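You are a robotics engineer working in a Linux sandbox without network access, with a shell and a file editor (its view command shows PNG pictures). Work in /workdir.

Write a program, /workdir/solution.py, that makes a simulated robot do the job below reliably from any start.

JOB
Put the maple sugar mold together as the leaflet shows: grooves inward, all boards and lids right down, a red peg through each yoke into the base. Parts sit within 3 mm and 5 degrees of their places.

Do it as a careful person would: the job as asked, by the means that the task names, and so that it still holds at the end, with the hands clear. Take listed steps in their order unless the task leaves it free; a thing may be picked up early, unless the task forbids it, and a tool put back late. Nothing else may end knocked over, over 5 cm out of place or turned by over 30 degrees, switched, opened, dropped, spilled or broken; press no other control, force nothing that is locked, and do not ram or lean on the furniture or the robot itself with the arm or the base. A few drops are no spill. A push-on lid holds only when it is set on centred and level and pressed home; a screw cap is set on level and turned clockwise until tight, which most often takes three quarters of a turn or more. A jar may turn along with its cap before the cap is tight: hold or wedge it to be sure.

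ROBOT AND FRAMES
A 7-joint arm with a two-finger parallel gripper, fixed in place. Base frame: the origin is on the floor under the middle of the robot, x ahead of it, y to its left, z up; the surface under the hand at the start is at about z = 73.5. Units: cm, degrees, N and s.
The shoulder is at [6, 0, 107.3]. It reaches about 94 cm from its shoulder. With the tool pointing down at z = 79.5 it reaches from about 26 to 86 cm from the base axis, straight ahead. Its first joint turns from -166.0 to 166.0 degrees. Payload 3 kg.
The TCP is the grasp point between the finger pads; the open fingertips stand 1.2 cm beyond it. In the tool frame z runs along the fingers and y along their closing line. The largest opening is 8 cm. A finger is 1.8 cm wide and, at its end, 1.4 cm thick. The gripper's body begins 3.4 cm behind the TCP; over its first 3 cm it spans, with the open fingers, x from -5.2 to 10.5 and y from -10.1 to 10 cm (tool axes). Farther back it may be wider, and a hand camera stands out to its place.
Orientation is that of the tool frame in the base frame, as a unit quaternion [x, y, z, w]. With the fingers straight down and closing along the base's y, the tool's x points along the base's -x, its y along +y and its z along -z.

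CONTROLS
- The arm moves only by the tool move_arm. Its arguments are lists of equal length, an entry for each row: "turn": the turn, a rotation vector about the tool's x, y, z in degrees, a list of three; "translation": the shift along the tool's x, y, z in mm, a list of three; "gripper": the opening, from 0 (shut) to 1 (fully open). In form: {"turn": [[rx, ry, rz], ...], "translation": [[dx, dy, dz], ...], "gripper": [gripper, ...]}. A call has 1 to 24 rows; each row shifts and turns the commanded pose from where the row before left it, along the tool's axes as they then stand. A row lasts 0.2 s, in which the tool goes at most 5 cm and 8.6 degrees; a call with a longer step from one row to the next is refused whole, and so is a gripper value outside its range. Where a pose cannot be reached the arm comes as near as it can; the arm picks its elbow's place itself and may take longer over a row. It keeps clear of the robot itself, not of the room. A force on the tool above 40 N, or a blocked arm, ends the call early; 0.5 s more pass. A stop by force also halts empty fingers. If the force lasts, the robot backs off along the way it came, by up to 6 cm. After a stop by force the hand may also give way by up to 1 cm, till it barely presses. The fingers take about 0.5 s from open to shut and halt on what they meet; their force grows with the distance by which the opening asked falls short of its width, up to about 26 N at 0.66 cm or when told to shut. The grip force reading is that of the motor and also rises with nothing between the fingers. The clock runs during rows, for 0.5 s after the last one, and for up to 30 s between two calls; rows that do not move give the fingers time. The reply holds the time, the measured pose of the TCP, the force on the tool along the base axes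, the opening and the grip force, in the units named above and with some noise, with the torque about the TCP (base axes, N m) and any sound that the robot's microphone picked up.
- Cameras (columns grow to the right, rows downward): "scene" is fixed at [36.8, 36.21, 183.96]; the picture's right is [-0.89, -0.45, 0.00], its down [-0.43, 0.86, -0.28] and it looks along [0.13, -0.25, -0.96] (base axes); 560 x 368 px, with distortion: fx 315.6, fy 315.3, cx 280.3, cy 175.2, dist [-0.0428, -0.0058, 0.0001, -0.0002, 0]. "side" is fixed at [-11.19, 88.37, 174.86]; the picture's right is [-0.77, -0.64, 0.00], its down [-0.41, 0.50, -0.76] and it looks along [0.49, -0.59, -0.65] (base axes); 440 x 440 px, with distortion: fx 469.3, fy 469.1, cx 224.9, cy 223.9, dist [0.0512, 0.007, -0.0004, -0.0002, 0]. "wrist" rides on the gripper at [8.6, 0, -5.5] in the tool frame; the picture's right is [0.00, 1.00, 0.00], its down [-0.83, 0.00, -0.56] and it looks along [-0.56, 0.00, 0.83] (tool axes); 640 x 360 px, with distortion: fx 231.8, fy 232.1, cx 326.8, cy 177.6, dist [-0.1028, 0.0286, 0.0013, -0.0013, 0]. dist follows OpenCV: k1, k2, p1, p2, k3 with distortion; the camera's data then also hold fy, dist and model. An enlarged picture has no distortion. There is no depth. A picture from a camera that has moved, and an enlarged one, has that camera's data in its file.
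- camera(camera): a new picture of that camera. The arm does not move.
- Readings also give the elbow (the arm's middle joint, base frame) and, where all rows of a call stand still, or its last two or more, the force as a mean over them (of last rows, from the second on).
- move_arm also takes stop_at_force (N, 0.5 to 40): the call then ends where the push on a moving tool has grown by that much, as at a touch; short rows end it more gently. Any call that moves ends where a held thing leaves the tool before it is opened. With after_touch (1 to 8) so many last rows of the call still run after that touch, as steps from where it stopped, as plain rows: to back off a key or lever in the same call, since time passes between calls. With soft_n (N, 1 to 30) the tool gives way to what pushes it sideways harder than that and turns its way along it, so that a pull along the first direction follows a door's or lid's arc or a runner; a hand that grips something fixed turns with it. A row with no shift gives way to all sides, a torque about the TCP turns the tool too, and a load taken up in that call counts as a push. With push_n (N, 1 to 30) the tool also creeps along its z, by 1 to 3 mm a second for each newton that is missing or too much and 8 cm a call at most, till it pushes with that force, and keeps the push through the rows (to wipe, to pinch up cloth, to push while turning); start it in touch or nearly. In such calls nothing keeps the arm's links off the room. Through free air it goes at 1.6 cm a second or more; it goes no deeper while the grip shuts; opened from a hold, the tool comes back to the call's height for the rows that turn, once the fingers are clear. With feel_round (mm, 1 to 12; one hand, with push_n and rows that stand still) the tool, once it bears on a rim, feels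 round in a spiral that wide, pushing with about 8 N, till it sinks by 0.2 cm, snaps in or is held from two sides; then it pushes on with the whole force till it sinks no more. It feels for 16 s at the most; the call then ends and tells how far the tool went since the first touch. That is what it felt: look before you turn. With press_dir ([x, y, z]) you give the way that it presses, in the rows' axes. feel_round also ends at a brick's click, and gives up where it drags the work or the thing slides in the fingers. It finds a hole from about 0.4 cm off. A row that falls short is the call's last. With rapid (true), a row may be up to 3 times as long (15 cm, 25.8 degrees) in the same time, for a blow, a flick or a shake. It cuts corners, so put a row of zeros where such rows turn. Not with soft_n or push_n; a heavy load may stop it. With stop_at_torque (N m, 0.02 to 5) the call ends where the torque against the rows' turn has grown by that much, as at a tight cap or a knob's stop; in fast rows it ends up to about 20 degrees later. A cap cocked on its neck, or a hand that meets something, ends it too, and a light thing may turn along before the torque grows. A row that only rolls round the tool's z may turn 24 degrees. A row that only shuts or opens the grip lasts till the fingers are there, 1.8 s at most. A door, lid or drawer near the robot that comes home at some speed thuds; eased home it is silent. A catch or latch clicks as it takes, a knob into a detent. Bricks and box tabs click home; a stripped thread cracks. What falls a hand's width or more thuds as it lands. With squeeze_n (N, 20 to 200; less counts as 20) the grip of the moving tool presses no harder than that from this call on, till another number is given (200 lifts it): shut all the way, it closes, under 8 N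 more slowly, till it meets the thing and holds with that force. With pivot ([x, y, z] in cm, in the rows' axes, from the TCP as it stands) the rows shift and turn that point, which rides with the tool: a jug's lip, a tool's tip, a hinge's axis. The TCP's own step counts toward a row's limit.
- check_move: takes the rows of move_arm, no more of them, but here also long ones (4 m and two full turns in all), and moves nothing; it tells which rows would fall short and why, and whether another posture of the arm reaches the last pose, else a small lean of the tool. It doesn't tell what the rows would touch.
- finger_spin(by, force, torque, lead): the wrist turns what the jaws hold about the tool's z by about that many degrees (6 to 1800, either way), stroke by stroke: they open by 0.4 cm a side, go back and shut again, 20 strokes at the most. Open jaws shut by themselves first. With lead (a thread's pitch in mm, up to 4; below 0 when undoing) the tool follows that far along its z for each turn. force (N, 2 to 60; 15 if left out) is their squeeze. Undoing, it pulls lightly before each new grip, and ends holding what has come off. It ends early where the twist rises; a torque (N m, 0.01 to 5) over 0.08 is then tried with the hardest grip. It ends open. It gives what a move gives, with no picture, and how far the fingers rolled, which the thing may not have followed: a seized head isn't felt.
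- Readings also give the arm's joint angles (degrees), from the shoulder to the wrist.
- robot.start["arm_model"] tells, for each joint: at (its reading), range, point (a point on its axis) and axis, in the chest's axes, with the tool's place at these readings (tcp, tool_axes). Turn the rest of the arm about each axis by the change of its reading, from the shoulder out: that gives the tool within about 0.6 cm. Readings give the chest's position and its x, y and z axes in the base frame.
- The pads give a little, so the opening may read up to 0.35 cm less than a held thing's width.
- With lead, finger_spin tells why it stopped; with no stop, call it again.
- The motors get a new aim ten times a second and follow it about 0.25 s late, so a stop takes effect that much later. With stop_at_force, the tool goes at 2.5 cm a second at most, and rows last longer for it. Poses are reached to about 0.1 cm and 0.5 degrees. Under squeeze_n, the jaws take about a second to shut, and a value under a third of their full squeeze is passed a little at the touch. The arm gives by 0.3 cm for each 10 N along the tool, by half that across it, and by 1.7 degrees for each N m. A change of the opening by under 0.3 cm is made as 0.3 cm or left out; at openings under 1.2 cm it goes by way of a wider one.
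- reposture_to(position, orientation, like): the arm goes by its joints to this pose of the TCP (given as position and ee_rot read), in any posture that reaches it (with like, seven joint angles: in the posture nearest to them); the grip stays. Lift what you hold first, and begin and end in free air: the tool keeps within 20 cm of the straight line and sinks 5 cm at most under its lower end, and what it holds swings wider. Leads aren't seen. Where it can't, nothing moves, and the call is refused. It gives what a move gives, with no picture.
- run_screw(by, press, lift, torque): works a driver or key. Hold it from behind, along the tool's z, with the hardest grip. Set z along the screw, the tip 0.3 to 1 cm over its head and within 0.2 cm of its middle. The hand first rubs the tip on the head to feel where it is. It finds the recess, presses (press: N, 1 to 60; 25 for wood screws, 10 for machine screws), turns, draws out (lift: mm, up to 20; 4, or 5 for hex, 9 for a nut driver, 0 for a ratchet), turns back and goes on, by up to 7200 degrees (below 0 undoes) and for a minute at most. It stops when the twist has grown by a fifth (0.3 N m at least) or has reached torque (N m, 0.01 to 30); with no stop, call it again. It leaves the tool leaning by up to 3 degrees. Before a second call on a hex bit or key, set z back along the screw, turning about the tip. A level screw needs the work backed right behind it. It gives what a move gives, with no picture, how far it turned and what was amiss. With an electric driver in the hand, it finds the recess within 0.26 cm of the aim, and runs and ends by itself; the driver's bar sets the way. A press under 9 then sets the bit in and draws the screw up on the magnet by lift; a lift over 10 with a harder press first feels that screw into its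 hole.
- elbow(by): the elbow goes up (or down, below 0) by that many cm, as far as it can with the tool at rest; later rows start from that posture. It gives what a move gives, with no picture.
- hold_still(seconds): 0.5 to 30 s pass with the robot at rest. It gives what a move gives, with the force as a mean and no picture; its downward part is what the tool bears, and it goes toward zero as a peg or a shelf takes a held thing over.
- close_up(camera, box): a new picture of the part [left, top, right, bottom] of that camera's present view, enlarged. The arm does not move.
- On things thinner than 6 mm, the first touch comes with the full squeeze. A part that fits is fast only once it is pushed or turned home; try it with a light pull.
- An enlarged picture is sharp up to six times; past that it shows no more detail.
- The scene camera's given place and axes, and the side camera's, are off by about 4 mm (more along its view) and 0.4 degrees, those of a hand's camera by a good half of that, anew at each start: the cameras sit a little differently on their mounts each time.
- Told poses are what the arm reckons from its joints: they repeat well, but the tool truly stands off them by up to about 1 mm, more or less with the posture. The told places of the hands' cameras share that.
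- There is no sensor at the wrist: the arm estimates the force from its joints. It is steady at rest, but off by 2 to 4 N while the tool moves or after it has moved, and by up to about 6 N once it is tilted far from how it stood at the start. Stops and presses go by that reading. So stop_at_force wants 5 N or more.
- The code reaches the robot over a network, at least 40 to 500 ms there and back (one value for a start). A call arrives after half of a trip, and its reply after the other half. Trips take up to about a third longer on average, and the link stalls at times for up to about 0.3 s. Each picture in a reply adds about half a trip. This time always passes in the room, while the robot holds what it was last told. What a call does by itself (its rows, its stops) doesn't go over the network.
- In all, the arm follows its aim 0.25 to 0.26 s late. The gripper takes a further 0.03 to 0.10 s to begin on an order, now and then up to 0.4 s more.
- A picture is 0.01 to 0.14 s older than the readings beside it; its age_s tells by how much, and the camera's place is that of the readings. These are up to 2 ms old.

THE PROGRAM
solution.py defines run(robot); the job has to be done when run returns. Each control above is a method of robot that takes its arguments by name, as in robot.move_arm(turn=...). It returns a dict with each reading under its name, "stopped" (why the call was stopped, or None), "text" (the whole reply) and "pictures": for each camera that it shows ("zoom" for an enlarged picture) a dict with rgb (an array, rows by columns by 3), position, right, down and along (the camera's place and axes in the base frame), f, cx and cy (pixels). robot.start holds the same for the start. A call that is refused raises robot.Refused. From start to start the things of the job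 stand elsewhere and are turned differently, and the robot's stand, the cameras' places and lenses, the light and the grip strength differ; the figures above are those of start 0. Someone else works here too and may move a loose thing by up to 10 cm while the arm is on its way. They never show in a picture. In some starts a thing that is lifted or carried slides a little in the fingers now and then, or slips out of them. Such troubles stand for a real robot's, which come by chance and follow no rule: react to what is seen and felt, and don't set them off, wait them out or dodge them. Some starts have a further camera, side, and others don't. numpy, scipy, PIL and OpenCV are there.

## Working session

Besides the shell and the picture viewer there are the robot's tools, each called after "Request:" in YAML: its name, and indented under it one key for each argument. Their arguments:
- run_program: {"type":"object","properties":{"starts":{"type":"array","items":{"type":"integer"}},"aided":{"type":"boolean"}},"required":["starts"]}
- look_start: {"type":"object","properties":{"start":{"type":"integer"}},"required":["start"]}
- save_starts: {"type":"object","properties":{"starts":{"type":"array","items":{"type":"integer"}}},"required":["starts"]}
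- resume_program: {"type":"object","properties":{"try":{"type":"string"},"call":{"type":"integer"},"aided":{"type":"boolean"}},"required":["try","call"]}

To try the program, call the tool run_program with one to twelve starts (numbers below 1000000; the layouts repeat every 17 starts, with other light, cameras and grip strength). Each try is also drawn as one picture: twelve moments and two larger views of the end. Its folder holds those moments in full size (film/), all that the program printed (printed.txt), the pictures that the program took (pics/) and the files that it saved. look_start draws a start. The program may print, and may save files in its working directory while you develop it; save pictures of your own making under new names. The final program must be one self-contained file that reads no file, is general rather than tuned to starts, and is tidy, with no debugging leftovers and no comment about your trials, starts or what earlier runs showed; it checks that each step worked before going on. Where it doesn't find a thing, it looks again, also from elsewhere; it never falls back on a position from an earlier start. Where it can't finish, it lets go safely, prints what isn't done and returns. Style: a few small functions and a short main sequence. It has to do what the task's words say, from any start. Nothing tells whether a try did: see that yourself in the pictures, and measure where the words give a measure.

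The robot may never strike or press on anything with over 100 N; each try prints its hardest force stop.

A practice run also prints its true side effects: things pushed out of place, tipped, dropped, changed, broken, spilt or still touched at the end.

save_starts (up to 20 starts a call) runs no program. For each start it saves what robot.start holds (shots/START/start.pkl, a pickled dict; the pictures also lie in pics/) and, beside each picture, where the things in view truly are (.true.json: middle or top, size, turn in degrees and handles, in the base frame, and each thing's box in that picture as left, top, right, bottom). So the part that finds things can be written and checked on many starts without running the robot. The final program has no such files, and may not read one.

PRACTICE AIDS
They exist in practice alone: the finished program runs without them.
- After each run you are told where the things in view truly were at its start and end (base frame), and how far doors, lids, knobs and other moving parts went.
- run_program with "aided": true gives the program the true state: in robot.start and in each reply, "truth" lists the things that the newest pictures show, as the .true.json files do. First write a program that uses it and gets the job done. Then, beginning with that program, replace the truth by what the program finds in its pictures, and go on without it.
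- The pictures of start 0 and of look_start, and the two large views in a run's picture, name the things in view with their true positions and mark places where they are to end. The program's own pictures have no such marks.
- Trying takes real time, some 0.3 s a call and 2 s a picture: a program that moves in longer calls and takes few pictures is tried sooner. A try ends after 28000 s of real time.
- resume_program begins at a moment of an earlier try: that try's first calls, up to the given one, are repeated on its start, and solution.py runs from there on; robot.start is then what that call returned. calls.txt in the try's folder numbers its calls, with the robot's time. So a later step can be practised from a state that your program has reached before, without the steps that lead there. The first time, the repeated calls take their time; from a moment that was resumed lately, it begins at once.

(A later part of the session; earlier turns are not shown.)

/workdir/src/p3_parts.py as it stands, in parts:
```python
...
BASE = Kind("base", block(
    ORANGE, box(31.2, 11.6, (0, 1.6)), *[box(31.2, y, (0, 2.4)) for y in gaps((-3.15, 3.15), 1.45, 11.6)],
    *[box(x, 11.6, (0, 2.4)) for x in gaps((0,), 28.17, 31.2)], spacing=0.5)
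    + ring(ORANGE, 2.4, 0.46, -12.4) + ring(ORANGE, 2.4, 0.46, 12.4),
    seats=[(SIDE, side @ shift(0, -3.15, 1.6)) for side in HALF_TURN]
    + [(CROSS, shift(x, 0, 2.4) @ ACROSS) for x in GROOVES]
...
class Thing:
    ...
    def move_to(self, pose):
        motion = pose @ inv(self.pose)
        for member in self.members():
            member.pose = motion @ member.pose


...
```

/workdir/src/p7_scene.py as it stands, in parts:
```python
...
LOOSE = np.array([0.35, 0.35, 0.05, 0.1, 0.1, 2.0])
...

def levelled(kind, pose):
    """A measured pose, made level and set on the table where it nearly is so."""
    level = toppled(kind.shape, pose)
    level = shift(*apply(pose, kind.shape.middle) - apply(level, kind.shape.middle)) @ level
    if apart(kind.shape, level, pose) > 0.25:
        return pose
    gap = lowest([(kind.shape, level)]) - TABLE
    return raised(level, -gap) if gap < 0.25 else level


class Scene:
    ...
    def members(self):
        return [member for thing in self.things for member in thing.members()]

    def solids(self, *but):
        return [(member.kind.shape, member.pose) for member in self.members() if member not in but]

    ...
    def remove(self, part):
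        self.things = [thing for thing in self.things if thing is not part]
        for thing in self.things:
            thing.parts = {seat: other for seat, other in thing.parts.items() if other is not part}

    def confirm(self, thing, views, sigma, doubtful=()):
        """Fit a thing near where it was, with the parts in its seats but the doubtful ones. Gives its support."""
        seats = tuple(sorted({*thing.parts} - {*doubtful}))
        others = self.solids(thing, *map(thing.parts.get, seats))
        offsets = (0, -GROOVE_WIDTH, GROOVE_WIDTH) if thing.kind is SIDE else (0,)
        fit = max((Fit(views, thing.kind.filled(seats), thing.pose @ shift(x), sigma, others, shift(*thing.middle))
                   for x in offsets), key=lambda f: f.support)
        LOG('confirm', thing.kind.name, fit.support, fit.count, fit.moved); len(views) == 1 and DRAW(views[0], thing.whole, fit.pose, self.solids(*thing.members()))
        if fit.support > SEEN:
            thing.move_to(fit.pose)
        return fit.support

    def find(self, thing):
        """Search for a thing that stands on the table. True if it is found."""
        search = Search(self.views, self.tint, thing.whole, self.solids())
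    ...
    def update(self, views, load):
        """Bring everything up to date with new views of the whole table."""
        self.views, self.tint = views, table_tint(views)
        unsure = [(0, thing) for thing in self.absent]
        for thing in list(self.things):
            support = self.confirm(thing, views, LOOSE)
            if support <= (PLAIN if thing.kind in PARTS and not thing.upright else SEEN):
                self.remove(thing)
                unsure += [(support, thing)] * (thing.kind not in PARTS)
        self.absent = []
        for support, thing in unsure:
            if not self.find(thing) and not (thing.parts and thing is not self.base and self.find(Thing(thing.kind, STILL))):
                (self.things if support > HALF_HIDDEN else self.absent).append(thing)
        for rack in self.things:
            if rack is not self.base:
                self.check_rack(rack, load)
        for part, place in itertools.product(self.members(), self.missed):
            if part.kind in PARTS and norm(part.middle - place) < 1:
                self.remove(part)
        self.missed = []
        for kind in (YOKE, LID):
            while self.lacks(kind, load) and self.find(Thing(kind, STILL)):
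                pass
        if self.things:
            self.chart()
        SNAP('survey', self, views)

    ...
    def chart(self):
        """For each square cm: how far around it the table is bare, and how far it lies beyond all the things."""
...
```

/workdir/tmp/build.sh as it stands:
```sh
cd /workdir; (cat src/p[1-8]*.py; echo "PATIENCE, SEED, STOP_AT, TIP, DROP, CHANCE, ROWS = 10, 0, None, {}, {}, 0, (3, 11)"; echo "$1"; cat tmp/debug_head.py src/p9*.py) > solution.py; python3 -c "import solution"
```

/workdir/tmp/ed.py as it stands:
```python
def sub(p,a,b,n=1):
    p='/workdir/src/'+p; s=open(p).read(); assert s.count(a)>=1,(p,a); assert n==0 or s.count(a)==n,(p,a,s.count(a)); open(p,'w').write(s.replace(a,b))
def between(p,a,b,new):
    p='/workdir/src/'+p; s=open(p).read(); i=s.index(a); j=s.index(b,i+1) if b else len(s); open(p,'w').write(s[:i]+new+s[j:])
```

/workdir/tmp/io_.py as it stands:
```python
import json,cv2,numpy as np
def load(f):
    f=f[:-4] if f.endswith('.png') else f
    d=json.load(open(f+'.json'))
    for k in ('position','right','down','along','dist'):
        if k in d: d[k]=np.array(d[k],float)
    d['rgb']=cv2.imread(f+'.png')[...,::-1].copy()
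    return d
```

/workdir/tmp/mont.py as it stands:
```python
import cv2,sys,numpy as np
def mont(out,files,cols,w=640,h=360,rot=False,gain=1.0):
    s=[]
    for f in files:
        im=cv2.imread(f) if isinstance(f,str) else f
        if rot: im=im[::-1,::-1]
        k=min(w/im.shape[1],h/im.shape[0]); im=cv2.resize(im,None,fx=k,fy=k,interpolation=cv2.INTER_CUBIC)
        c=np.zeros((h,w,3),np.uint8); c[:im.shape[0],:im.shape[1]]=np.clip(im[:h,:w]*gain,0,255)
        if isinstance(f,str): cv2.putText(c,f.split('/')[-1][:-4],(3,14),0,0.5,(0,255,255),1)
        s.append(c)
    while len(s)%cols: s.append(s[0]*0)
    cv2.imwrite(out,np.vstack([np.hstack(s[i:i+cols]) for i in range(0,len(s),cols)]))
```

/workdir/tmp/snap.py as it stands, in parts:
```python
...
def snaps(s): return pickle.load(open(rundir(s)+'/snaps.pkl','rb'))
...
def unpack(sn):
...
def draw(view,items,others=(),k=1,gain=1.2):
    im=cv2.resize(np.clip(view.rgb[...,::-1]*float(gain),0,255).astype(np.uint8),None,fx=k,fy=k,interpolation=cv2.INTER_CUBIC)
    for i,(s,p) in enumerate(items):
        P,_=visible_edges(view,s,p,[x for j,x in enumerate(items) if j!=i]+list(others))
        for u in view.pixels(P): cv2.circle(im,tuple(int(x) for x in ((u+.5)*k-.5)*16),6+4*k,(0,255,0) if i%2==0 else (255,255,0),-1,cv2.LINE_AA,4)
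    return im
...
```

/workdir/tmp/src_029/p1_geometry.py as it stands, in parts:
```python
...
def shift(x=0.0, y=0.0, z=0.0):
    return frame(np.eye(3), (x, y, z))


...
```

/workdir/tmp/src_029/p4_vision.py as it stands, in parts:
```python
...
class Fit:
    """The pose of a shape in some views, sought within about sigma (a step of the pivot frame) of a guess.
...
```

View /workdir/runs/030_start127/film.png

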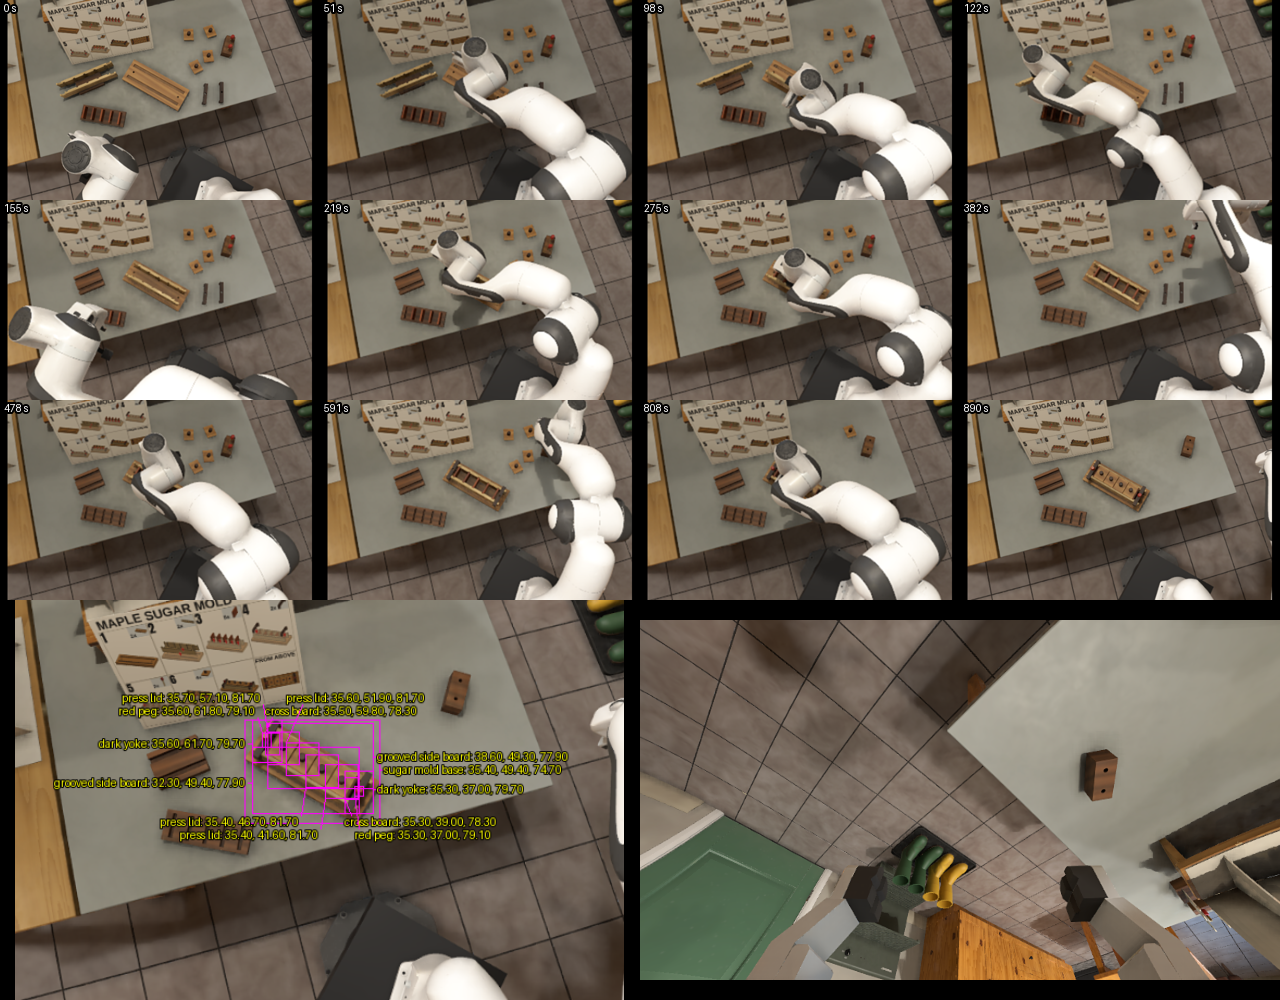

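```bash
cd /workdir && sed -n 196,240p runs/030_start127/log.txt | cut -c1-170; echo; sed -n 350,385p runs/030_start130/log.txt | cut -c1-170; echo; sed -n 150,240p runs/030_start133/log.txt | grep -v "^confirm\|^sits" | cut -c1-220
```

```text
confirm cross board rack 0.87 1762 [ 0.21 -0.03 0.03 -0.06 -0.04 -0.34]
confirm peg block 0.78 601 [ 0.1 -0. -0.03 -0.04 -0.01 0.36]
confirm leaflet 0.92 482 [-0.01 0.02 -0.06 -0.01 0.02 0.15]
confirm yoke 0.90 519 [ 0.09 0.02 -0.02 0. 0.01 0.26]
confirm yoke 0.90 520 [ 0.07 -0.05 -0.01 -0.01 0. -0.21]
confirm lid 0.72 693 [ 0.22 0.07 -0.01 -0. -0.02 0.37]
confirm lid 0.86 725 [ 0.09 0.02 0.03 -0.01 -0.02 -0.09]
confirm lid 0.71 760 [ 0.16 0.09 0.03 -0.02 -0.02 0.29]
confirm lid 0.82 523 [ 0.07 0.02 0.03 -0. -0. -0.03]
confirm peg 0.68 122 [ 0.1 0.04 -0. 0.11 -0.53 0. ]
confirm peg 0.66 112 [ 0.03 0.05 0.01 0.11 -0.3 0.01]
snap 4 survey
snap 5 inspect
confirm base 0.21 458 [-0.04 -0.08 0.01 0.01 -0. 0.06]
TROUBLE the base is not where it was 415.50
confirm base 0.76 5109 [-0.04 -0.01 0.03 0.12 -0.04 0.04]
confirm side board rack 0.67 1322 [ 0.06 -0.23 0.05 -0.09 -0. 0.67]
confirm cross board rack 0.89 1699 [-0.04 -0.1 -0.04 -0.12 -0.04 0.08]
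confirm peg block 0.64 938 [-0.09 0.02 0.01 -0.04 -0.01 -0.59]
confirm leaflet 0.91 427 [-0.02 -0.04 -0.04 0. 0. -0.25]
confirm yoke 0.75 766 [-0.08 -0.05 -0.03 -0.01 0. -0.27]
confirm yoke 0.74 583 [-0.07 0. 0.02 -0. -0.02 -0.23]
confirm lid 0.85 740 [-0.13 -0.05 0.01 -0.01 -0.01 -0.36]
confirm lid 0.82 742 [-0.06 -0.07 -0.04 -0.01 -0.01 0.92]
confirm lid 0.84 762 [-0.07 -0. -0.02 -0.01 -0.01 0.1 ]
confirm lid 0.75 718 [ 0.02 0.03 0.02 -0.01 -0.02 0.65]
confirm peg 0.62 147 [ 0.1 0.18 -0.02 0.81 -1.06 0. ]
confirm peg 0.49 172 [ 0.03 0.07 0.02 0.29 -0.4 0. ]
snap 6 survey
snap 7 inspect
confirm base 0.24 446 [-0.02 -0.12 0.02 -0.01 -0.01 0.06]
sits 6 0.71 160 [ 0.01 -0.05 -0.08 -0.81 -0.33 0.17] 0.14 #31
sits 5 0.89 157 [ 0.1 -0.08 -0.21 -0.34 -0.57 0.16] 0.29 #31
sits 4 0.95 250 [ 0.03 -0.06 -0.01 1.08 -0.71 0.5 ] 0.14 #31
sits 3 0.99 152 [ 0.13 -0.1 -0.17 1.3 -0.3 -0.48] 0.27 #31
sits 2 0.74 155 [ 0.01 -0.26 0.01 1.67 -0.62 -0.08] 0.34 #31
sits 1 0.70 500 [-0.17 -0.05 -0.34 0.16 -0.27 -0.19] 0.45 #31
sits 0 0.78 503 [ 0.18 0. -0.27 -0.6 0.2 0.11] 0.37 #31
=== pick yoke [ 47.74 19.95 73.83 -0.1 -0.18 -153.73] grip [ 0. 0. 3.4 0. -0. 180. ] 0.00 1.60 4.00 [ 0.71 -0.11 0.1 ] 455.90
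untangle [-11.4, 51.5, 79.2, 115.4, -50.8, 66.2, -88.4]
confirm yoke 0.71 237 [ 0.05 0.24 -0.15 -0.04 -0.01 0.43] #32
settle 0 [[-0.1, -0.3]]
grip 1.49 41.40 [0.1, 1.5, 0.3]
=== insert 8 472.80
hold 0.89 161 [-0.1 0.01 -0.14 -0.11 0.26 0.27] 1.49 #33

STOP stopped in row 5: the force on the tool change [-2.1, 2.2, 2.0] [30.42, 38.11, 82.95] 889.40
gap -0.04 [[23.8, 21.1, -0.3], [-24.1, -21.1, -0.4]] [-2.1, 2.2, 2.0] [-0.28, -0.12, 0.07]
confirm base 0.64 1063 [ 0. 0. 0.02 -0.02 0.02 0.01] #59
sits 12 0.91 178 [ 0.01 0.14 -0.01 -1.56 0.32 0.01] 0.18 #59
=== pick lid [ 75.33 40.87 73.55 0.03 -0.22 146.99] grip [ 0. 0. 3. 0. -0. 0.] -5.00 1.80 4.20 [116.56 2.36 -4.58] 894.50
confirm lid 0.64 206 [ 0.17 -0.02 0.07 0. 0.01 0.3 ] #60
settle 0 [[0.3, -0.2]]
grip 0.00 17.50 [-1.1, 1.0, 0.9]
TROUBLE the grip on the lid failed 914.10
confirm base 0.85 3789 [-0.04 0.05 -0.1 -0.02 -0.11 0.08]
confirm side board rack 0.84 1396 [-0.01 -0.03 -0.03 -0.04 -0.04 0.2 ]
confirm cross board rack 0.89 1761 [ 0.02 0.07 -0.14 0.03 0.1 0.14]
confirm leaflet 0.89 508 [-0.02 0.1 0.02 -0.13 -0.1 -0.06]
confirm lid 0.12 391 [-0.95 0.83 0.01 0. -0. 0.47]
confirm peg block 0.83 243 [ 0.07 0.07 0.01 -0.02 -0.02 -0.98]
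find lid [] 0.67 [ 69.89 38.58 73.44 0.08 -0.03 149.54]
snap 10 survey
snap 11 inspect
confirm base 0.70 1761 [ 0.05 -0.05 0.01 0.14 -0.08 -0.02]
sits 14 0.85 439 [-0.03 -0.07 0.11 -1. 0.2 -0.68] 0.20 #61
sits 13 0.72 452 [ 0.04 -0.12 0.05 -0.85 0.22 0.08] 0.18 #61
sits 12 0.65 473 [ 0.03 0.08 0.16 0.12 -2.36 0.68] 0.32 #61
sits 10 0.85 108 [ 0.02 -0.04 0.02 -0.73 0.04 0.03] 0.09 #61
sits 9 0.86 95 [-0.07 0.03 -0.04 0.58 -0.31 0.04] 0.11 #61
=== pick lid [ 69.89 38.58 73.44 0.08 -0.03 149.54] grip [ 0. 0. 3.08 0. -8. 0. ] 0.00 1.80 4.20 [118.42 7.09 3.83] 963.30
confirm lid 0.64 203 [ 0.12 -0.05 0.15 0.08 0.04 -2.45] #62
settle 1 [[-0.1, -0.0]]
grip 1.70 22.90 [-0.5, 2.4, 1.5]
=== insert 11 980.90
hold 0.63 148 [ 0.08 0.02 -0.14 0.13 -1.84 0.36] 1.70 #63
confirm base 0.65 1105 [ 0.04 -0.04 0.15 0.5 -0.21 -0.2 ] #64
part 0 0.68 90 [ 0.06 -0.02 -0.01 -0.01 -0.01 0.09]
part 3 0.92 48 [ 0.02 -0.06 0. 0.23 0.04 -0.14]
part 2 0.96 57 [-0.11 -0.07 -0.01 0.37 -0.14 0.3 ]
settle 2 [[0.2, 0.3], [0.1, 0.2]]
enter [[24.4, 21.0, 4.8], [-23.5, -21.1, 5.1]] [0.1, 4.1, 1.3]

=== pick cross board [ 51.86 40.13 74.16 -0.07 0.47 169.86] grip [ 0. 0. 3.7 0. -0. 0. ] 0.00 0.80 2.10 [128.66 -0.25 0.2 ] 317.80
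settle 1 [[0.3, -0.4]]
grip 0.80 30.10 [-1.6, 0.9, -0.4]
=== insert 5 333.90
STOP stopped in row 5: the held thing left the tool [-0.3, 1.0, -1.3] [51.98, 39.84, 89.49] 335.30
TROUBLE the cross board fell out of the fingers 335.30
snap 4 survey
seek cross board 0.81 [57.12 42.45 75.33] 0.77 [ 57.36 44.94 75.49 92.64 17.37 -21.27]
snap 5 seek #22 #23 #24
snap 6 inspect
=== pick cross board [ 57.09 40.15 75.2 -84.36 20.85 17.03] grip [ -2.65 -0.95 2.4 87.75 -23.51 -23.51] 0.00 4.80 6.10 [-44.28 -1.31 -6.39] 411.00
settle 3 [[-0.5, -0.3]]
grip 4.68 30.30 [-1.3, 1.0, -1.0]
=== set down [ 56.62 -23.32 76.3 -80.18 61.52 80.18] [ 37.16 -36.34 47.94]
route 0.02 6.00 6 [3, 3, 32, 4, 3]
hold 0.77 170 [ 0.01 0.01 -0.07 -0.11 0.59 0.13] 4.68 #27
settle 1 [[-0.4, -0.2], [-0.5, -0.1]]
STOP stopped in row 10: the force on the tool chang [-1.6, 1.1, -0.5] [56.92, -20.78, 78.9] 454.10
down [-0.04 -0.02 -0.02 0.26 0.08 0.01] [-1.6, 1.1, -0.5] [-7.1, 58.9, -7.8, 74.9, -19.0, 100.6, -23.4]
=== pick cross board [ 56.62 -23.32 76.3 -80.18 61.52 80.18] grip [ -2.49 0. 4.49 -68.88 0. 166.3 ] 0.00 0.80 3.20 [-54.01 -36.41 -26.44] 457.10
route 3.02 39.00 12 [3, 4, 26, 3, 3]
miss [ 6.46 5.48 0.1 -7.78 -56.82 66.32] (np.float64(-58.582326418643476), np.float64(-38.40255202049352), np.float64(-23.457280283689343)) [-6.5, 39.8, -11.9, 98.0, -10.7, 72.2, 5.7]
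TROUBLE the arm fell short 472.40
snap 7 survey
snap 8 inspect
=== pick cross board [ 56.48 -23.51 76.31 -78.72 62.69 78.79] grip [ -2.43 0. 4.56 0. -37.5 0. ] 0.00 0.80 3.20 [124.12 -43.51 -29.38] 506.50
route 0.01 0.00 6 [3, 1, 20, 3, 3]
settle 0 [[0.2, 0.4]]
grip 0.72 30.30 [-1.7, 1.6, -4.4]
=== set down [ 52. 29. 73.5 0. 0. -15. ] [-49.17 -28.27 -24.43]
route 0.02 7.50 6 [3, 4, 42, 2, 3]
hold 0.77 66 [-0.14 0. 0.01 -0.13 0.5 0.04] 0.72 #30
wide hold 0.83 148 [ 0.17 0.01 -0.21 -0. -5.12 0.01] #30
settle 2 [[-0.6, -0.6], [-0.5, -0.6]]
STOP stopped in row 4: the force on the tool change [0.1, -0.1, -1.1] [49.93, 29.59, 79.16] 546.30
down [ 0.04 0.04 1.23 -0.05 -0.13 -0.08] [0.1, -0.1, -1.1] [88.3, 40.9, -50.4, 138.4, -28.7, -2.6, 93.8]
=== pick cross board [ 52. 29. 73.5 0. 0. -15. ] grip [ 0. 0. 3.7 0. -0. 180. ] 0.00 0.80 3.20 [132.77 0. 0. ] 549.70
settle 1 [[0.6, 0.1]]
grip 0.80 30.40 [-0.9, -0.2, -1.6]
=== insert 5 567.30
```

```bash
cd /workdir/tmp && cat > t48.py <<'E'
from snap import *
S=snaps('030_start127')
ims=[]
sc,V=unpack(S[5]); b=sc.base
a=Fit(V,BASE.shape,b.pose,LOOSE,sc.solids(b),shift(*b.middle)); print(a.support,a.share,a.count,a.moved)
w=Fit(V,b.whole,b.pose,LOOSE,sc.solids(*b.members()),shift(*b.middle)); print(w.support,w.share,w.moved)
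for v in V:
    f=Fit([v],BASE.shape,b.pose,LOOSE,sc.solids(b),shift(*b.middle)); print(f.support,f.share,f.moved)
    ims+=[draw(v,[],k=1,gain=1.3),draw(v,[(BASE.shape,a.pose)],sc.solids(b),k=1,gain=1.3)]
mont('a.png',ims,2)
E
python3 t48.py; grep -h -A1 "^snap.*inspect" ../runs/030_*/log.txt | grep confirm | awk '{printf "%s/%s ", $3,$4}'; echo; for s in 127 129 130 131 132 133; do grep -B1 "^sits" ../runs/030_start$s/log.txt | grep "confirm base.*#" | awk '{printf "%s ", $3}'; echo; done
```

```text
0.3948906971097118 0.7760532150776053 451 [-0.03  0.1  -0.13  0.01  0.03  0.06]
0.8004417843271374 0.8430123641813413 [-0.02  0.09 -0.25  0.02 -0.27  0.02]
0.6767943117745483 0.8384279475982532 [-0.    0.15 -0.2  -0.01 -0.03  0.04]
0.18930860807486638 0.7142857142857143 [-0.05 -0.09 -0.02 -0.    0.05  0.08]
0.85/612 0.21/458 0.24/446 0.84/1196 0.84/2328 0.81/1633 0.95/663 0.93/458 0.93/1242 0.88/2353 0.85/1719 0.76/468 0.76/351 0.86/1201 0.83/2268 0.70/1761 0.71/1401 0.93/570 0.89/471 0.89/1187 0.91/2363 0.83/1718 0.91/665 0.86/457 0.90/1222 0.86/2306 0.84/2070 0.81/1714 0.91/571 0.93/515 0.96/556 0.95/457 0.93/1220 0.88/2349 0.90/1683 
0.92 0.62 0.76 0.75 0.84 0.87 0.70 0.72 0.89 0.74 0.89 0.86 0.86 0.72 0.86 
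0.96 0.85 0.81 0.86 0.87 0.89 0.79 0.82 0.79 0.77 0.81 0.80 0.84 0.79 0.80 
0.96 0.88 0.78 0.75 0.86 0.82 0.71 0.72 0.75 0.66 0.86 0.79 0.84 0.64 0.57 
1.00 0.81 0.76 0.82 0.86 0.84 0.78 0.82 0.61 0.83 0.81 0.87 0.85 0.75 0.89 
0.91 0.83 0.78 0.81 0.85 0.83 0.74 0.71 0.79 0.75 0.82 0.89 0.82 0.79 0.77 
0.97 0.88 0.82 0.88 0.90 0.85 0.72 0.87 0.82 0.87 0.85 0.86 0.91 0.88 0.91 
```

View /workdir/tmp/a.png

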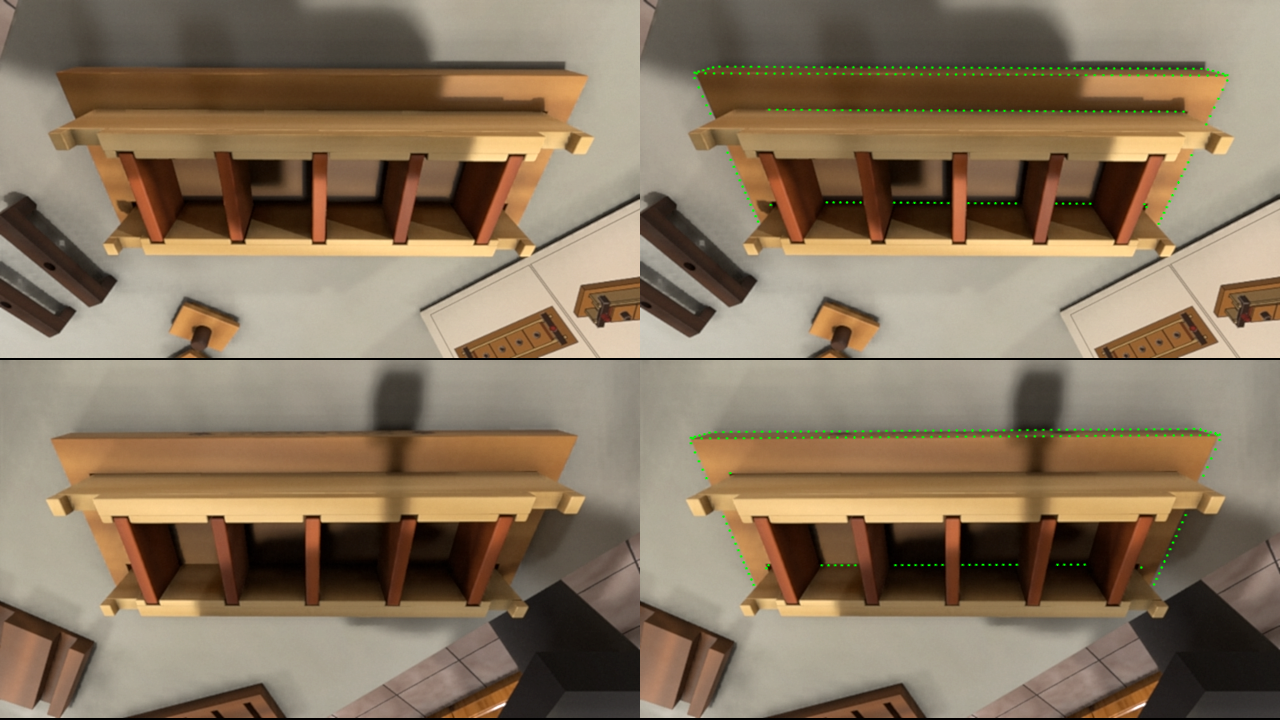

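```bash
cd /workdir/tmp && python3 - <<'E'
from ed import *
sub('p7_scene.py','''            thing.move_to(fit.pose)
        return fit.support
''','''            thing.move_to(fit.pose)
        elif doubtful:
            return self.confirm(thing, views, sigma)
        return fit.support
''')
sub('p7_scene.py','''"""Fit a thing near where it was, with the parts in its seats but the doubtful ones. Gives its support."""''','''"""Fit a thing near where it was, with its parts, if possible without doubtful ones. Gives the support."""''')
sub('p7_scene.py','def levelled(kind, pose):','def levelled(kind, pose, slack=0.25):')
sub('p7_scene.py','if gap < 0.25 else level','if gap < slack else level')
sub('p7_scene.py','''        if self.things:
            self.chart()
''','''        for thing in self.things:
            thing.move_to(levelled(thing.kind, thing.pose, 0.5))
        if self.things:
            self.chart()
''')
E
grep -h "^=== pick yoke\|^=== pick lid" ../runs/030_*/log.txt | awk '{print $6}' | tr '\n' ' '; echo; grep -h "^mount" ../runs/030_*/log.txt ../runs/029_*/log.txt;  grep -h "^gap" ../runs/030_*/log.txt | awk '{print $2}' | sort -n | tr '\n' ' '
```

```text
19.95 26.44 47.88 73.82 73.89 73.8 -16.95 73.53 -14.46 -5.91 -6.76 -14.7 73.28 73.39 73.36 20.78 36.03 40.87 38.58 -25.65 -2.1 -23.54 -20.32 -14.4 -9.35 -19.16 -10.36 -18.61 -9.86 -23.22 -11.02 -11.05 -13.45 -0.29 -20.88 -25.26 -10.12 -9.88 
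mount [-0.28 0. 0.05 -0.01 -0.2 0.01]
mount [-0.08 0.08 0.03 -0.02 0.06 -0.04]
mount [ 0.23 -0.17 0.2 -0.01 0.05 0.32]
mount [-0.08 0.03 0.25 0.06 -0.01 -0.1 ]
mount [-0.05 0.1 0.07 0.01 0.04 -0.19]
mount [ 0.13 0.17 -0.33 0.02 0.03 0.15]
mount [-0.04 0.08 -0.02 -0.16 -0.14 -0.08]
mount [-0.01 -0.03 0.08 -0.03 0.15 -0.04]
mount [ 0. 0.08 -0.25 0.2 -0.08 0.02]
mount [ 0.11 0.15 -0.23 -0.1 0.07 -0. ]
mount [ 0.1 0.26 0.11 -0.09 0.08 0.01]
mount [-0.28 -0. 0.07 -0.01 -0.22 0. ]
-0.31 -0.10 -0.09 -0.09 -0.08 -0.07 -0.06 -0.04 -0.04 -0.04 -0.04 -0.04 -0.04 -0.02 -0.01 -0.01 -0.01 -0.01 -0.01 -0.01 -0.00 -0.00 0.00 0.01 0.01 0.02 0.02 0.03 0.03 0.03 0.03 0.03 0.03 0.03 0.04 0.04 0.04 0.05 0.05 0.05 0.05 0.05 0.05 0.05 0.05 0.05 0.05 0.05 0.05 0.05 0.06 0.06 0.06 0.07 0.07 0.07 0.07 0.07 0.08 0.08 0.08 0.08 0.09 0.09 0.09 0.09 0.10 0.10 0.10 0.11 0.12 0.12 0.12 0.13 0.15 0.15 0.18 0.19 0.40 0.40 0.46 0.47 0.47 0.48 0.48 0.50 0.51 0.52 0.67 0.68 0.73 0.73 0.73 0.76 0.92 1.04 1.47 
```

```bash
cd /workdir && for s in 127 129 130 131 132 133; do echo == $s; awk '/^=== pick/{k=$3} /^=== insert/{n=$3} /^enter/{e=$0} /^gap/{ if ($2>(k=="yoke"?0.72:0.33) || $2<-0.2) print k, n, e, "|", $0}' runs/030_start$s/log.txt | cut -c1-210; done
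```

```text
== 127
side 1 enter [[141.1, -0.3, 2.0], [-138.9, -0.5, 3.0]] [1.4, 1.2, 0.1] | gap -0.31 [[140.9, 0.2, -2.1], [-139.1, -1.1, -4.2]] [-0.5, 3.7, 3.3] [-0.66, 0.04, -0.11]
cross 3 enter [[28.5, -0.3, 45.7], [-27.5, -0.3, 45.7]] [-0.1, 3.4, 0.1] | gap 1.47 [[28.4, -0.2, 14.7], [-27.6, -0.2, 14.7]] [-0.5, 4.7, -0.8] [-0.33, 0.0, -0.18]
== 129
== 130
== 131
yoke 7 enter [[39.2, -0.1, 22.7], [-38.8, -0.1, 22.9]] [-1.0, 0.9, -0.9] | gap 0.73 [[38.5, -0.2, 7.3], [-39.5, -0.1, 7.3]] [-1.8, 0.4, 2.7] [0.04, 0.0, 0.26]
yoke 7 enter [[38.9, 0.4, 22.1], [-39.1, 0.2, 22.5]] [0.6, 0.5, -1.0] | gap 0.76 [[38.3, 0.4, 7.4], [-39.7, 0.1, 7.7]] [-0.7, 0.1, 4.7] [-0.03, 0.15, 0.16]
yoke 7 enter [[39.2, -0.3, 22.6], [-38.8, -0.2, 22.2]] [-1.0, -0.1, -0.6] | gap 0.92 [[39.2, -0.6, 9.5], [-38.8, -0.5, 9.0]] [-0.2, 1.3, -1.0] [-0.09, 0.07, 0.12]
peg 9 enter [[0.5, -0.4, 53.7], [0.5, -0.4, 53.7]] [0.4, 0.1, -0.6] | gap 1.04 [[0.3, -1.0, 10.4], [0.3, -1.0, 10.4]] [-0.3, 0.5, 1.0] [0.09, 0.01, 0.13]
== 132
yoke 8 enter [[38.9, -0.2, 23.1], [-39.1, 0.2, 23.0]] [-0.2, 1.4, 0.7] | gap 0.73 [[39.5, 0.7, 7.5], [-38.5, 1.1, 7.0]] [-1.3, 0.8, 5.0] [-0.36, 0.02, -0.08]
== 133
yoke 7 enter [[39.1, -0.1, 22.9], [-38.9, -0.0, 22.8]] [-0.6, 1.1, -1.7] | gap 0.73 [[38.5, 0.2, 7.1], [-39.5, 0.4, 7.6]] [-1.5, -1.3, 3.7] [0.0, -0.16, 0.02]
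```

```bash
cd /workdir && bash tmp/build.sh 'PATIENCE=20' && cat > tmp/sum.sh <<'E'
#!/bin/bash
# usage: sum.sh RUN : notable events per start
for d in /workdir/runs/$1_*; do echo "== ${d##*_}"; awk '/^=== pick/{k=$3} /^=== insert/{n=$3} /^gap/{ if ($2>(k=="yoke"?0.72:0.33)) printf "gap %s%s %s; ", k, n, $2} /^TROUBLE/{printf "\n  %s\n", $0} /^seek/{printf "seek %s %s; ", $2, $0 ~ /board/ ? $4 : $3} /^=== (set down|push|drag)/{printf "%s; ", $2} /^miss/{printf "miss; "} /^route/{if ($2>=1) printf "badroute %s; ", $2} END{print ""}' $d/log.txt; done
E
bash tmp/sum.sh 030
```

```text
== start127
gap cross3 1.47; 
  TROUBLE the base is not where it was 415.50

== start129

== start130

  TROUBLE the grip on the lid failed 914.10

== start131
gap yoke7 0.73; gap yoke7 0.76; gap yoke7 0.92; gap peg9 1.04; 
== start132
gap yoke8 0.73; 
  TROUBLE the lid fell out of the fingers 781.70

== start133

  TROUBLE the cross board fell out of the fingers 335.30
seek cross 0.81; set; badroute 3.02; miss; 
  TROUBLE the arm fell short 472.40
set; gap yoke7 0.73; 
```

Request:
run_program:
  starts: [200,201,202,203,204,205]

```text
start 200: the program ran to its end; ended at 1076 s after 561 calls; force stops 0; side effects: none; picture: runs/031_start200/film.png
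truly, at the start (base frame, cm): sugar mold base middle [62.5, 6.5, 74.7], turned 24.0 degrees; grooved side board middle [70.9, 42.1, 76.9], turned -87.0 degrees; grooved side board middle [65.5, 41.8, 76.9], turned 93.0 degrees; cross board middle [51.7, 54.1, 76.5], turned -88.0 degrees; cross board middle [51.8, 49.9, 76.5], turned -88.0 degrees; cross board middle [52.0, 45.8, 76.5], turned -88.0 degrees; cross board middle [52.1, 41.6, 76.5], turned -88.0 degrees; cross board middle [52.2, 37.4, 76.5], turned -88.0 degrees; dark yoke middle [51.9, -10.3, 75.1], turned 95.0 degrees; red peg middle [56.9, -26.2, 78.4], turned -91.0 degrees; dark yoke middle [48.9, -19.1, 75.1], turned -111.0 degrees; red peg middle [61.9, -26.3, 78.4], turned -91.0 degrees; press lid middle [68.1, -9.9, 75.3], turned -100.0 degrees; press lid middle [62.9, -18.6, 75.3], turned 62.0 degrees; press lid middle [76.3, -11.0, 75.3], turned -90.0 degrees; press lid middle [73.2, -23.2, 75.3], turned -81.0 degrees
truly, at the end (base frame, cm): sugar mold base middle [62.4, 6.4, 74.7], turned 24.0 degrees; grooved side board middle [63.8, 3.5, 77.9], turned -156.0 degrees; grooved side board middle [61.2, 9.3, 77.9], turned 24.0 degrees; cross board middle [62.5, 6.5, 78.3], turned -156.0 degrees; cross board middle [53.0, 2.2, 78.3], turned -156.0 degrees; cross board middle [57.7, 4.3, 78.3], turned 24.0 degrees; cross board middle [67.3, 8.6, 78.3], turned 24.0 degrees; cross board middle [72.1, 10.7, 78.3], turned 24.0 degrees; dark yoke middle [51.2, 1.2, 79.7], turned -156.0 degrees; red peg middle [73.8, 11.4, 79.1], turned -36.0 degrees; dark yoke middle [73.8, 11.4, 79.7], turned 24.0 degrees; red peg middle [51.1, 1.2, 79.1], turned -36.0 degrees; press lid middle [60.1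, 5.3, 81.7], turned -156.0 degrees; press lid middle [55.4, 3.2, 81.7], turned 25.0 degrees; press lid middle [65.0, 7.4, 81.7], turned -156.0 degrees; press lid middle [69.7, 9.6, 81.7], turned 24.0 degrees
938 14 the grip on the lid failed
done 15 [] 1075.8

start 201: the program ran to its end; ended at 1049 s after 574 calls; force stops 0; side effects: none; picture: runs/031_start201/film.png
truly, at the start (base frame, cm): sugar mold base middle [66.0, 12.5, 74.7], turned -84.0 degrees; grooved side board middle [71.1, 48.7, 76.9], turned -98.0 degrees; grooved side board middle [65.7, 49.4, 76.9], turned 82.0 degrees; cross board middle [54.1, 52.7, 76.5], turned -100.0 degrees; cross board middle [53.3, 48.5, 76.5], turned -100.0 degrees; cross board middle [52.6, 44.4, 76.5], turned -100.0 degrees; cross board middle [51.8, 40.3, 76.5], turned -100.0 degrees; cross board middle [51.1, 36.1, 76.5], turned -100.0 degrees; dark yoke middle [49.5, -0.2, 75.1], turned 0.0 degrees; red peg middle [54.3, -30.5, 78.4], turned -118.0 degrees; dark yoke middle [51.7, -13.3, 75.1], turned -71.0 degrees; red peg middle [58.7, -32.9, 78.4], turned -118.0 degrees; press lid middle [61.9, -9.8, 75.3], turned -75.0 degrees; press lid middle [67.9, -25.2, 75.3], turned -92.0 degrees; press lid middle [72.4, -10.0, 75.3], turned 104.0 degrees; press lid middle [77.1, -20.8, 75.3], turned -80.0 degrees
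truly, at the end (base frame, cm): sugar mold base middle [66.0, 12.4, 74.7], turned -84.0 degrees; grooved side board middle [69.2, 12.7, 77.9], turned -84.0 degrees; grooved side board middle [62.8, 12.0, 77.9], turned 96.0 degrees; cross board middle [67.1, 2.1, 78.3], turned 96.0 degrees; cross board middle [66.6, 7.2, 78.3], turned 95.0 degrees; cross board middle [66.1, 12.4, 78.3], turned 95.0 degrees; cross board middle [65.6, 17.6, 78.3], turned 95.0 degrees; cross board middle [65.1, 22.7, 78.3], turned 96.0 degrees; dark yoke middle [64.8, 24.6, 79.7], turned -85.0 degrees; red peg middle [64.8, 24.7, 79.1], turned -24.0 degrees; dark yoke middle [67.2, 0.0, 79.7], turned -85.0 degrees; red peg middle [67.2, 0.0, 79.1], turned -66.0 degrees; press lid middle [65.9, 15.0, 81.7], turned -84.0 degrees; press lid middle [66.3, 9.8, 81.7], turned -84.0 degrees; press lid middle [65.3, 20.1, 81.7], turned 96.0 degrees; press lid middle [66.7, 4.7, 81.7], turned -85.0 degrees
314 4 the cross board fell out of the fingers
done 15 [] 1048.4

start 202: the program ran to its end; ended at 881 s after 544 calls; force stops 0; side effects: none; picture: runs/031_start202/film.png
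truly, at the start (base frame, cm): sugar mold base middle [56.9, 15.7, 74.7], turned 8.0 degrees; grooved side board middle [72.5, 45.9, 76.9], turned -91.0 degrees; grooved side board middle [67.1, 45.9, 76.9], turned 89.0 degrees; cross board middle [54.3, 47.0, 76.5], turned -125.0 degrees; cross board middle [51.9, 43.6, 76.5], turned -125.0 degrees; cross board middle [49.4, 40.1, 76.5], turned -125.0 degrees; cross board middle [47.0, 36.7, 76.5], turned -125.0 degrees; cross board middle [44.6, 33.3, 76.5], turned -125.0 degrees; dark yoke middle [45.2, -6.2, 75.1], turned 169.0 degrees; red peg middle [60.5, -30.1, 78.4], turned -103.0 degrees; dark yoke middle [43.5, -18.6, 75.1], turned -103.0 degrees; red peg middle [65.3, -31.3, 78.4], turned -103.0 degrees; press lid middle [57.2, -9.7, 75.3], turned -120.0 degrees; press lid middle [61.2, -21.9, 75.3], turned -78.0 degrees; press lid middle [70.6, 0.5, 75.3], turned -74.0 degrees; press lid middle [71.3, -17.2, 75.3], turned -110.0 degrees
truly, at the end (base frame, cm): sugar mold base middle [56.6, 15.7, 74.7], turned 8.0 degrees; grooved side board middle [57.0, 12.5, 77.9], turned -172.0 degrees; grooved side board middle [56.2, 18.8, 77.9], turned 8.0 degrees; cross board middle [56.6, 15.7, 78.3], turned -172.0 degrees; cross board middle [61.7, 16.4, 78.3], turned -172.0 degrees; cross board middle [51.5, 15.0, 78.3], turned -172.0 degrees; cross board middle [66.9, 17.2, 78.3], turned -172.0 degrees; cross board middle [46.3, 14.3, 78.3], turned -172.0 degrees; dark yoke middle [44.3, 13.9, 79.7], turned -172.0 degrees; red peg middle [68.8, 17.3, 79.1], turned -22.0 degrees; dark yoke middle [68.8, 17.3, 79.7], turned 8.0 degrees; red peg middle [44.2, 13.9, 79.1], turned -52.0 degrees; press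 lid middle [64.4, 16.7, 81.7], turned -172.0 degrees; press lid middle [54.1, 15.3, 81.7], turned 8.0 degrees; press lid middle [59.3, 16.0, 81.7], turned 8.0 degrees; press lid middle [48.9, 14.5, 81.7], turned 8.0 degrees
done 15 [] 880.8

start 203: the program ran to its end; ended at 1130 s after 605 calls; force stops 0; side effects: none; picture: runs/031_start203/film.png
truly, at the start (base frame, cm): sugar mold base middle [52.3, 22.1, 74.7], turned 25.0 degrees; grooved side board middle [65.2, 50.1, 76.9], turned -94.0 degrees; grooved side board middle [59.8, 50.5, 76.9], turned 86.0 degrees; cross board middle [46.2, 59.0, 76.5], turned -87.0 degrees; cross board middle [46.5, 54.8, 76.5], turned -87.0 degrees; cross board middle [46.7, 50.7, 76.5], turned -87.0 degrees; cross board middle [47.0, 46.5, 76.5], turned -87.0 degrees; cross board middle [47.2, 42.3, 76.5], turned -87.0 degrees; dark yoke middle [44.9, 0.9, 75.1], turned -32.0 degrees; red peg middle [42.1, -20.9, 78.4], turned -122.0 degrees; dark yoke middle [42.4, -9.9, 75.1], turned 101.0 degrees; red peg middle [46.3, -23.5, 78.4], turned -122.0 degrees; press lid middle [55.3, 1.5, 75.3], turned -79.0 degrees; press lid middle [54.2, -12.2, 75.3], turned -122.0 degrees; press lid middle [65.2, -5.1, 75.3], turned -127.0 degrees; press lid middle [76.3, -16.3, 75.3], turned -81.0 degrees
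truly, at the end (base frame, cm): sugar mold base middle [52.2, 22.0, 74.7], turned 25.0 degrees; grooved side board middle [53.5, 19.0, 77.9], turned -155.0 degrees; grooved side board middle [50.8, 24.8, 77.9], turned 25.0 degrees; cross board middle [61.6, 26.3, 78.3], turned -155.0 degrees; cross board middle [52.2, 21.9, 78.3], turned -155.0 degrees; cross board middle [47.4, 19.6, 78.3], turned -155.0 degrees; cross board middle [42.8, 17.4, 78.3], turned 25.0 degrees; cross board middle [56.9, 24.1, 78.3], turned 25.0 degrees; dark yoke middle [40.9, 16.6, 79.7], turned 25.0 degrees; red peg middle [40.9, 16.6, 79.1], turned -68.0 degrees; dark yoke middle [63.3, 27.2, 79.7], turned -155.0 degrees; red peg middle [63.3, 27.2, 79.1], turned -34.0 degrees; press lid middle [45.2, 18.5, 81.7], turned -155.0 degrees; press lid middle [49.7, 20.7, 81.7], turned -155.0 degrees; press lid middle [54.6, 23.0, 81.7], turned -155.0 degrees; press lid middle [59.3, 25.3, 81.7], turned 25.0 degrees
523 8 the yoke fell out of the fingers
done 15 [] 1129.8

start 204: the program ran to its end; ended at 917 s after 540 calls; force stops 0; side effects: none; picture: runs/031_start204/film.png
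truly, at the start (base frame, cm): sugar mold base middle [63.4, 6.3, 74.7], turned 119.0 degrees; grooved side board middle [73.2, 41.0, 76.9], turned -97.0 degrees; grooved side board middle [67.9, 41.7, 76.9], turned 83.0 degrees; cross board middle [54.4, 46.2, 76.5], turned -101.0 degrees; cross board middle [53.5, 42.1, 76.5], turned -101.0 degrees; cross board middle [52.7, 38.0, 76.5], turned -101.0 degrees; cross board middle [51.9, 33.9, 76.5], turned -101.0 degrees; cross board middle [51.1, 29.7, 76.5], turned -101.0 degrees; dark yoke middle [48.7, -14.7, 75.1], turned -63.0 degrees; red peg middle [50.5, -33.3, 78.4], turned -119.0 degrees; dark yoke middle [56.1, -24.2, 75.1], turned -49.0 degrees; red peg middle [54.9, -35.7, 78.4], turned -119.0 degrees; press lid middle [67.5, -16.7, 75.3], turned -88.0 degrees; press lid middle [67.4, -28.1, 75.3], turned -91.0 degrees; press lid middle [81.8, -16.8, 75.3], turned -75.0 degrees; press lid middle [79.4, -28.9, 75.3], turned -57.0 degrees
truly, at the end (base frame, cm): sugar mold base middle [63.5, 6.4, 74.7], turned 120.0 degrees; grooved side board middle [66.3, 7.9, 77.9], turned -60.0 degrees; grooved side board middle [60.8, 4.8, 77.9], turned 120.0 degrees; cross board middle [68.7, -2.7, 78.3], turned 119.0 degrees; cross board middle [66.2, 1.8, 78.3], turned 119.0 degrees; cross board middle [63.6, 6.3, 78.3], turned 119.0 degrees; cross board middle [61.0, 10.9, 78.3], turned 119.0 degrees; cross board middle [58.5, 15.4, 78.3], turned -61.0 degrees; dark yoke middle [69.7, -4.5, 79.7], turned -60.0 degrees; red peg middle [69.7, -4.5, 79.1], turned -135.0 degrees; dark yoke middle [57.4, 17.1, 79.7], turned -60.0 degrees; red peg middle [57.4, 17.1, 79.1], turned -31.0 degrees; press lid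 middle [59.8, 13.1, 81.7], turned -60.0 degrees; press lid middle [64.9, 4.0, 81.7], turned -61.0 degrees; press lid middle [62.3, 8.6, 81.7], turned -60.0 degrees; press lid middle [67.5, -0.4, 81.7], turned -61.0 degrees
542 9 the peg fell out of the fingers
done 15 [] 916.6

start 205: the program ran to its end; ended at 924 s after 507 calls; force stops 0; side effects: none; picture: runs/031_start205/film.png
truly, at the start (base frame, cm): sugar mold base middle [60.7, 9.2, 74.7], turned 22.0 degrees; grooved side board middle [75.6, 39.9, 76.9], turned -78.0 degrees; grooved side board middle [70.3, 38.7, 76.9], turned 102.0 degrees; cross board middle [58.3, 41.2, 76.5], turned -83.0 degrees; cross board middle [58.8, 37.1, 76.5], turned -83.0 degrees; cross board middle [59.2, 32.9, 76.5], turned -83.0 degrees; cross board middle [59.7, 28.7, 76.5], turned -83.0 degrees; cross board middle [60.2, 24.5, 76.5], turned -83.0 degrees; dark yoke middle [55.3, -6.7, 75.1], turned -117.0 degrees; red peg middle [53.8, -26.9, 78.4], turned -68.0 degrees; dark yoke middle [49.3, -18.9, 75.1], turned -85.0 degrees; red peg middle [58.5, -25.0, 78.4], turned -68.0 degrees; press lid middle [68.1, -13.3, 75.3], turned -82.0 degrees; press lid middle [68.2, -22.0, 75.3], turned -90.0 degrees; press lid middle [76.7, -9.2, 75.3], turned -101.0 degrees; press lid middle [79.5, -22.2, 75.3], turned -53.0 degrees
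truly, at the end (base frame, cm): sugar mold base middle [60.7, 9.2, 74.7], turned 22.0 degrees; grooved side board middle [61.9, 6.3, 77.9], turned -158.0 degrees; grooved side board middle [59.5, 12.2, 77.9], turned 22.0 degrees; cross board middle [51.0, 5.3, 78.3], turned 22.0 degrees; cross board middle [55.8, 7.4, 78.3], turned 22.0 degrees; cross board middle [60.7, 9.3, 78.3], turned 22.0 degrees; cross board middle [65.4, 11.3, 78.3], turned 22.0 degrees; cross board middle [70.3, 13.3, 78.3], turned 22.0 degrees; dark yoke middle [72.1, 13.9, 79.7], turned 22.0 degrees; red peg middle [49.2, 4.6, 79.1], turned -68.0 degrees; dark yoke middle [49.2, 4.6, 79.7], turned 22.0 degrees; red peg middle [72.1, 13.9, 79.1], turned -38.0 degrees; press lid middle [63.1, 10.3, 81.7], turned 22.0 degrees; press lid middle [58.4, 8.4, 81.7], turned 22.0 degrees; press lid middle [53.5, 6.4, 81.7], turned 22.0 degrees; press lid middle [67.9, 12.3, 81.7], turned 22.0 degrees
done 15 [] 923.9
```

```bash
cd /workdir; bash tmp/sum.sh 031
```

```text
== start200

  TROUBLE the grip on the lid failed 938.00

== start201

  TROUBLE the cross board fell out of the fingers 314.80
seek cross 0.65; 
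== start202

== start203

  TROUBLE the yoke fell out of the fingers 523.80
seek yoke 0.40; set; 
== start204

  TROUBLE the peg fell out of the fingers 542.20
seek peg 0.71; 
== start205
```

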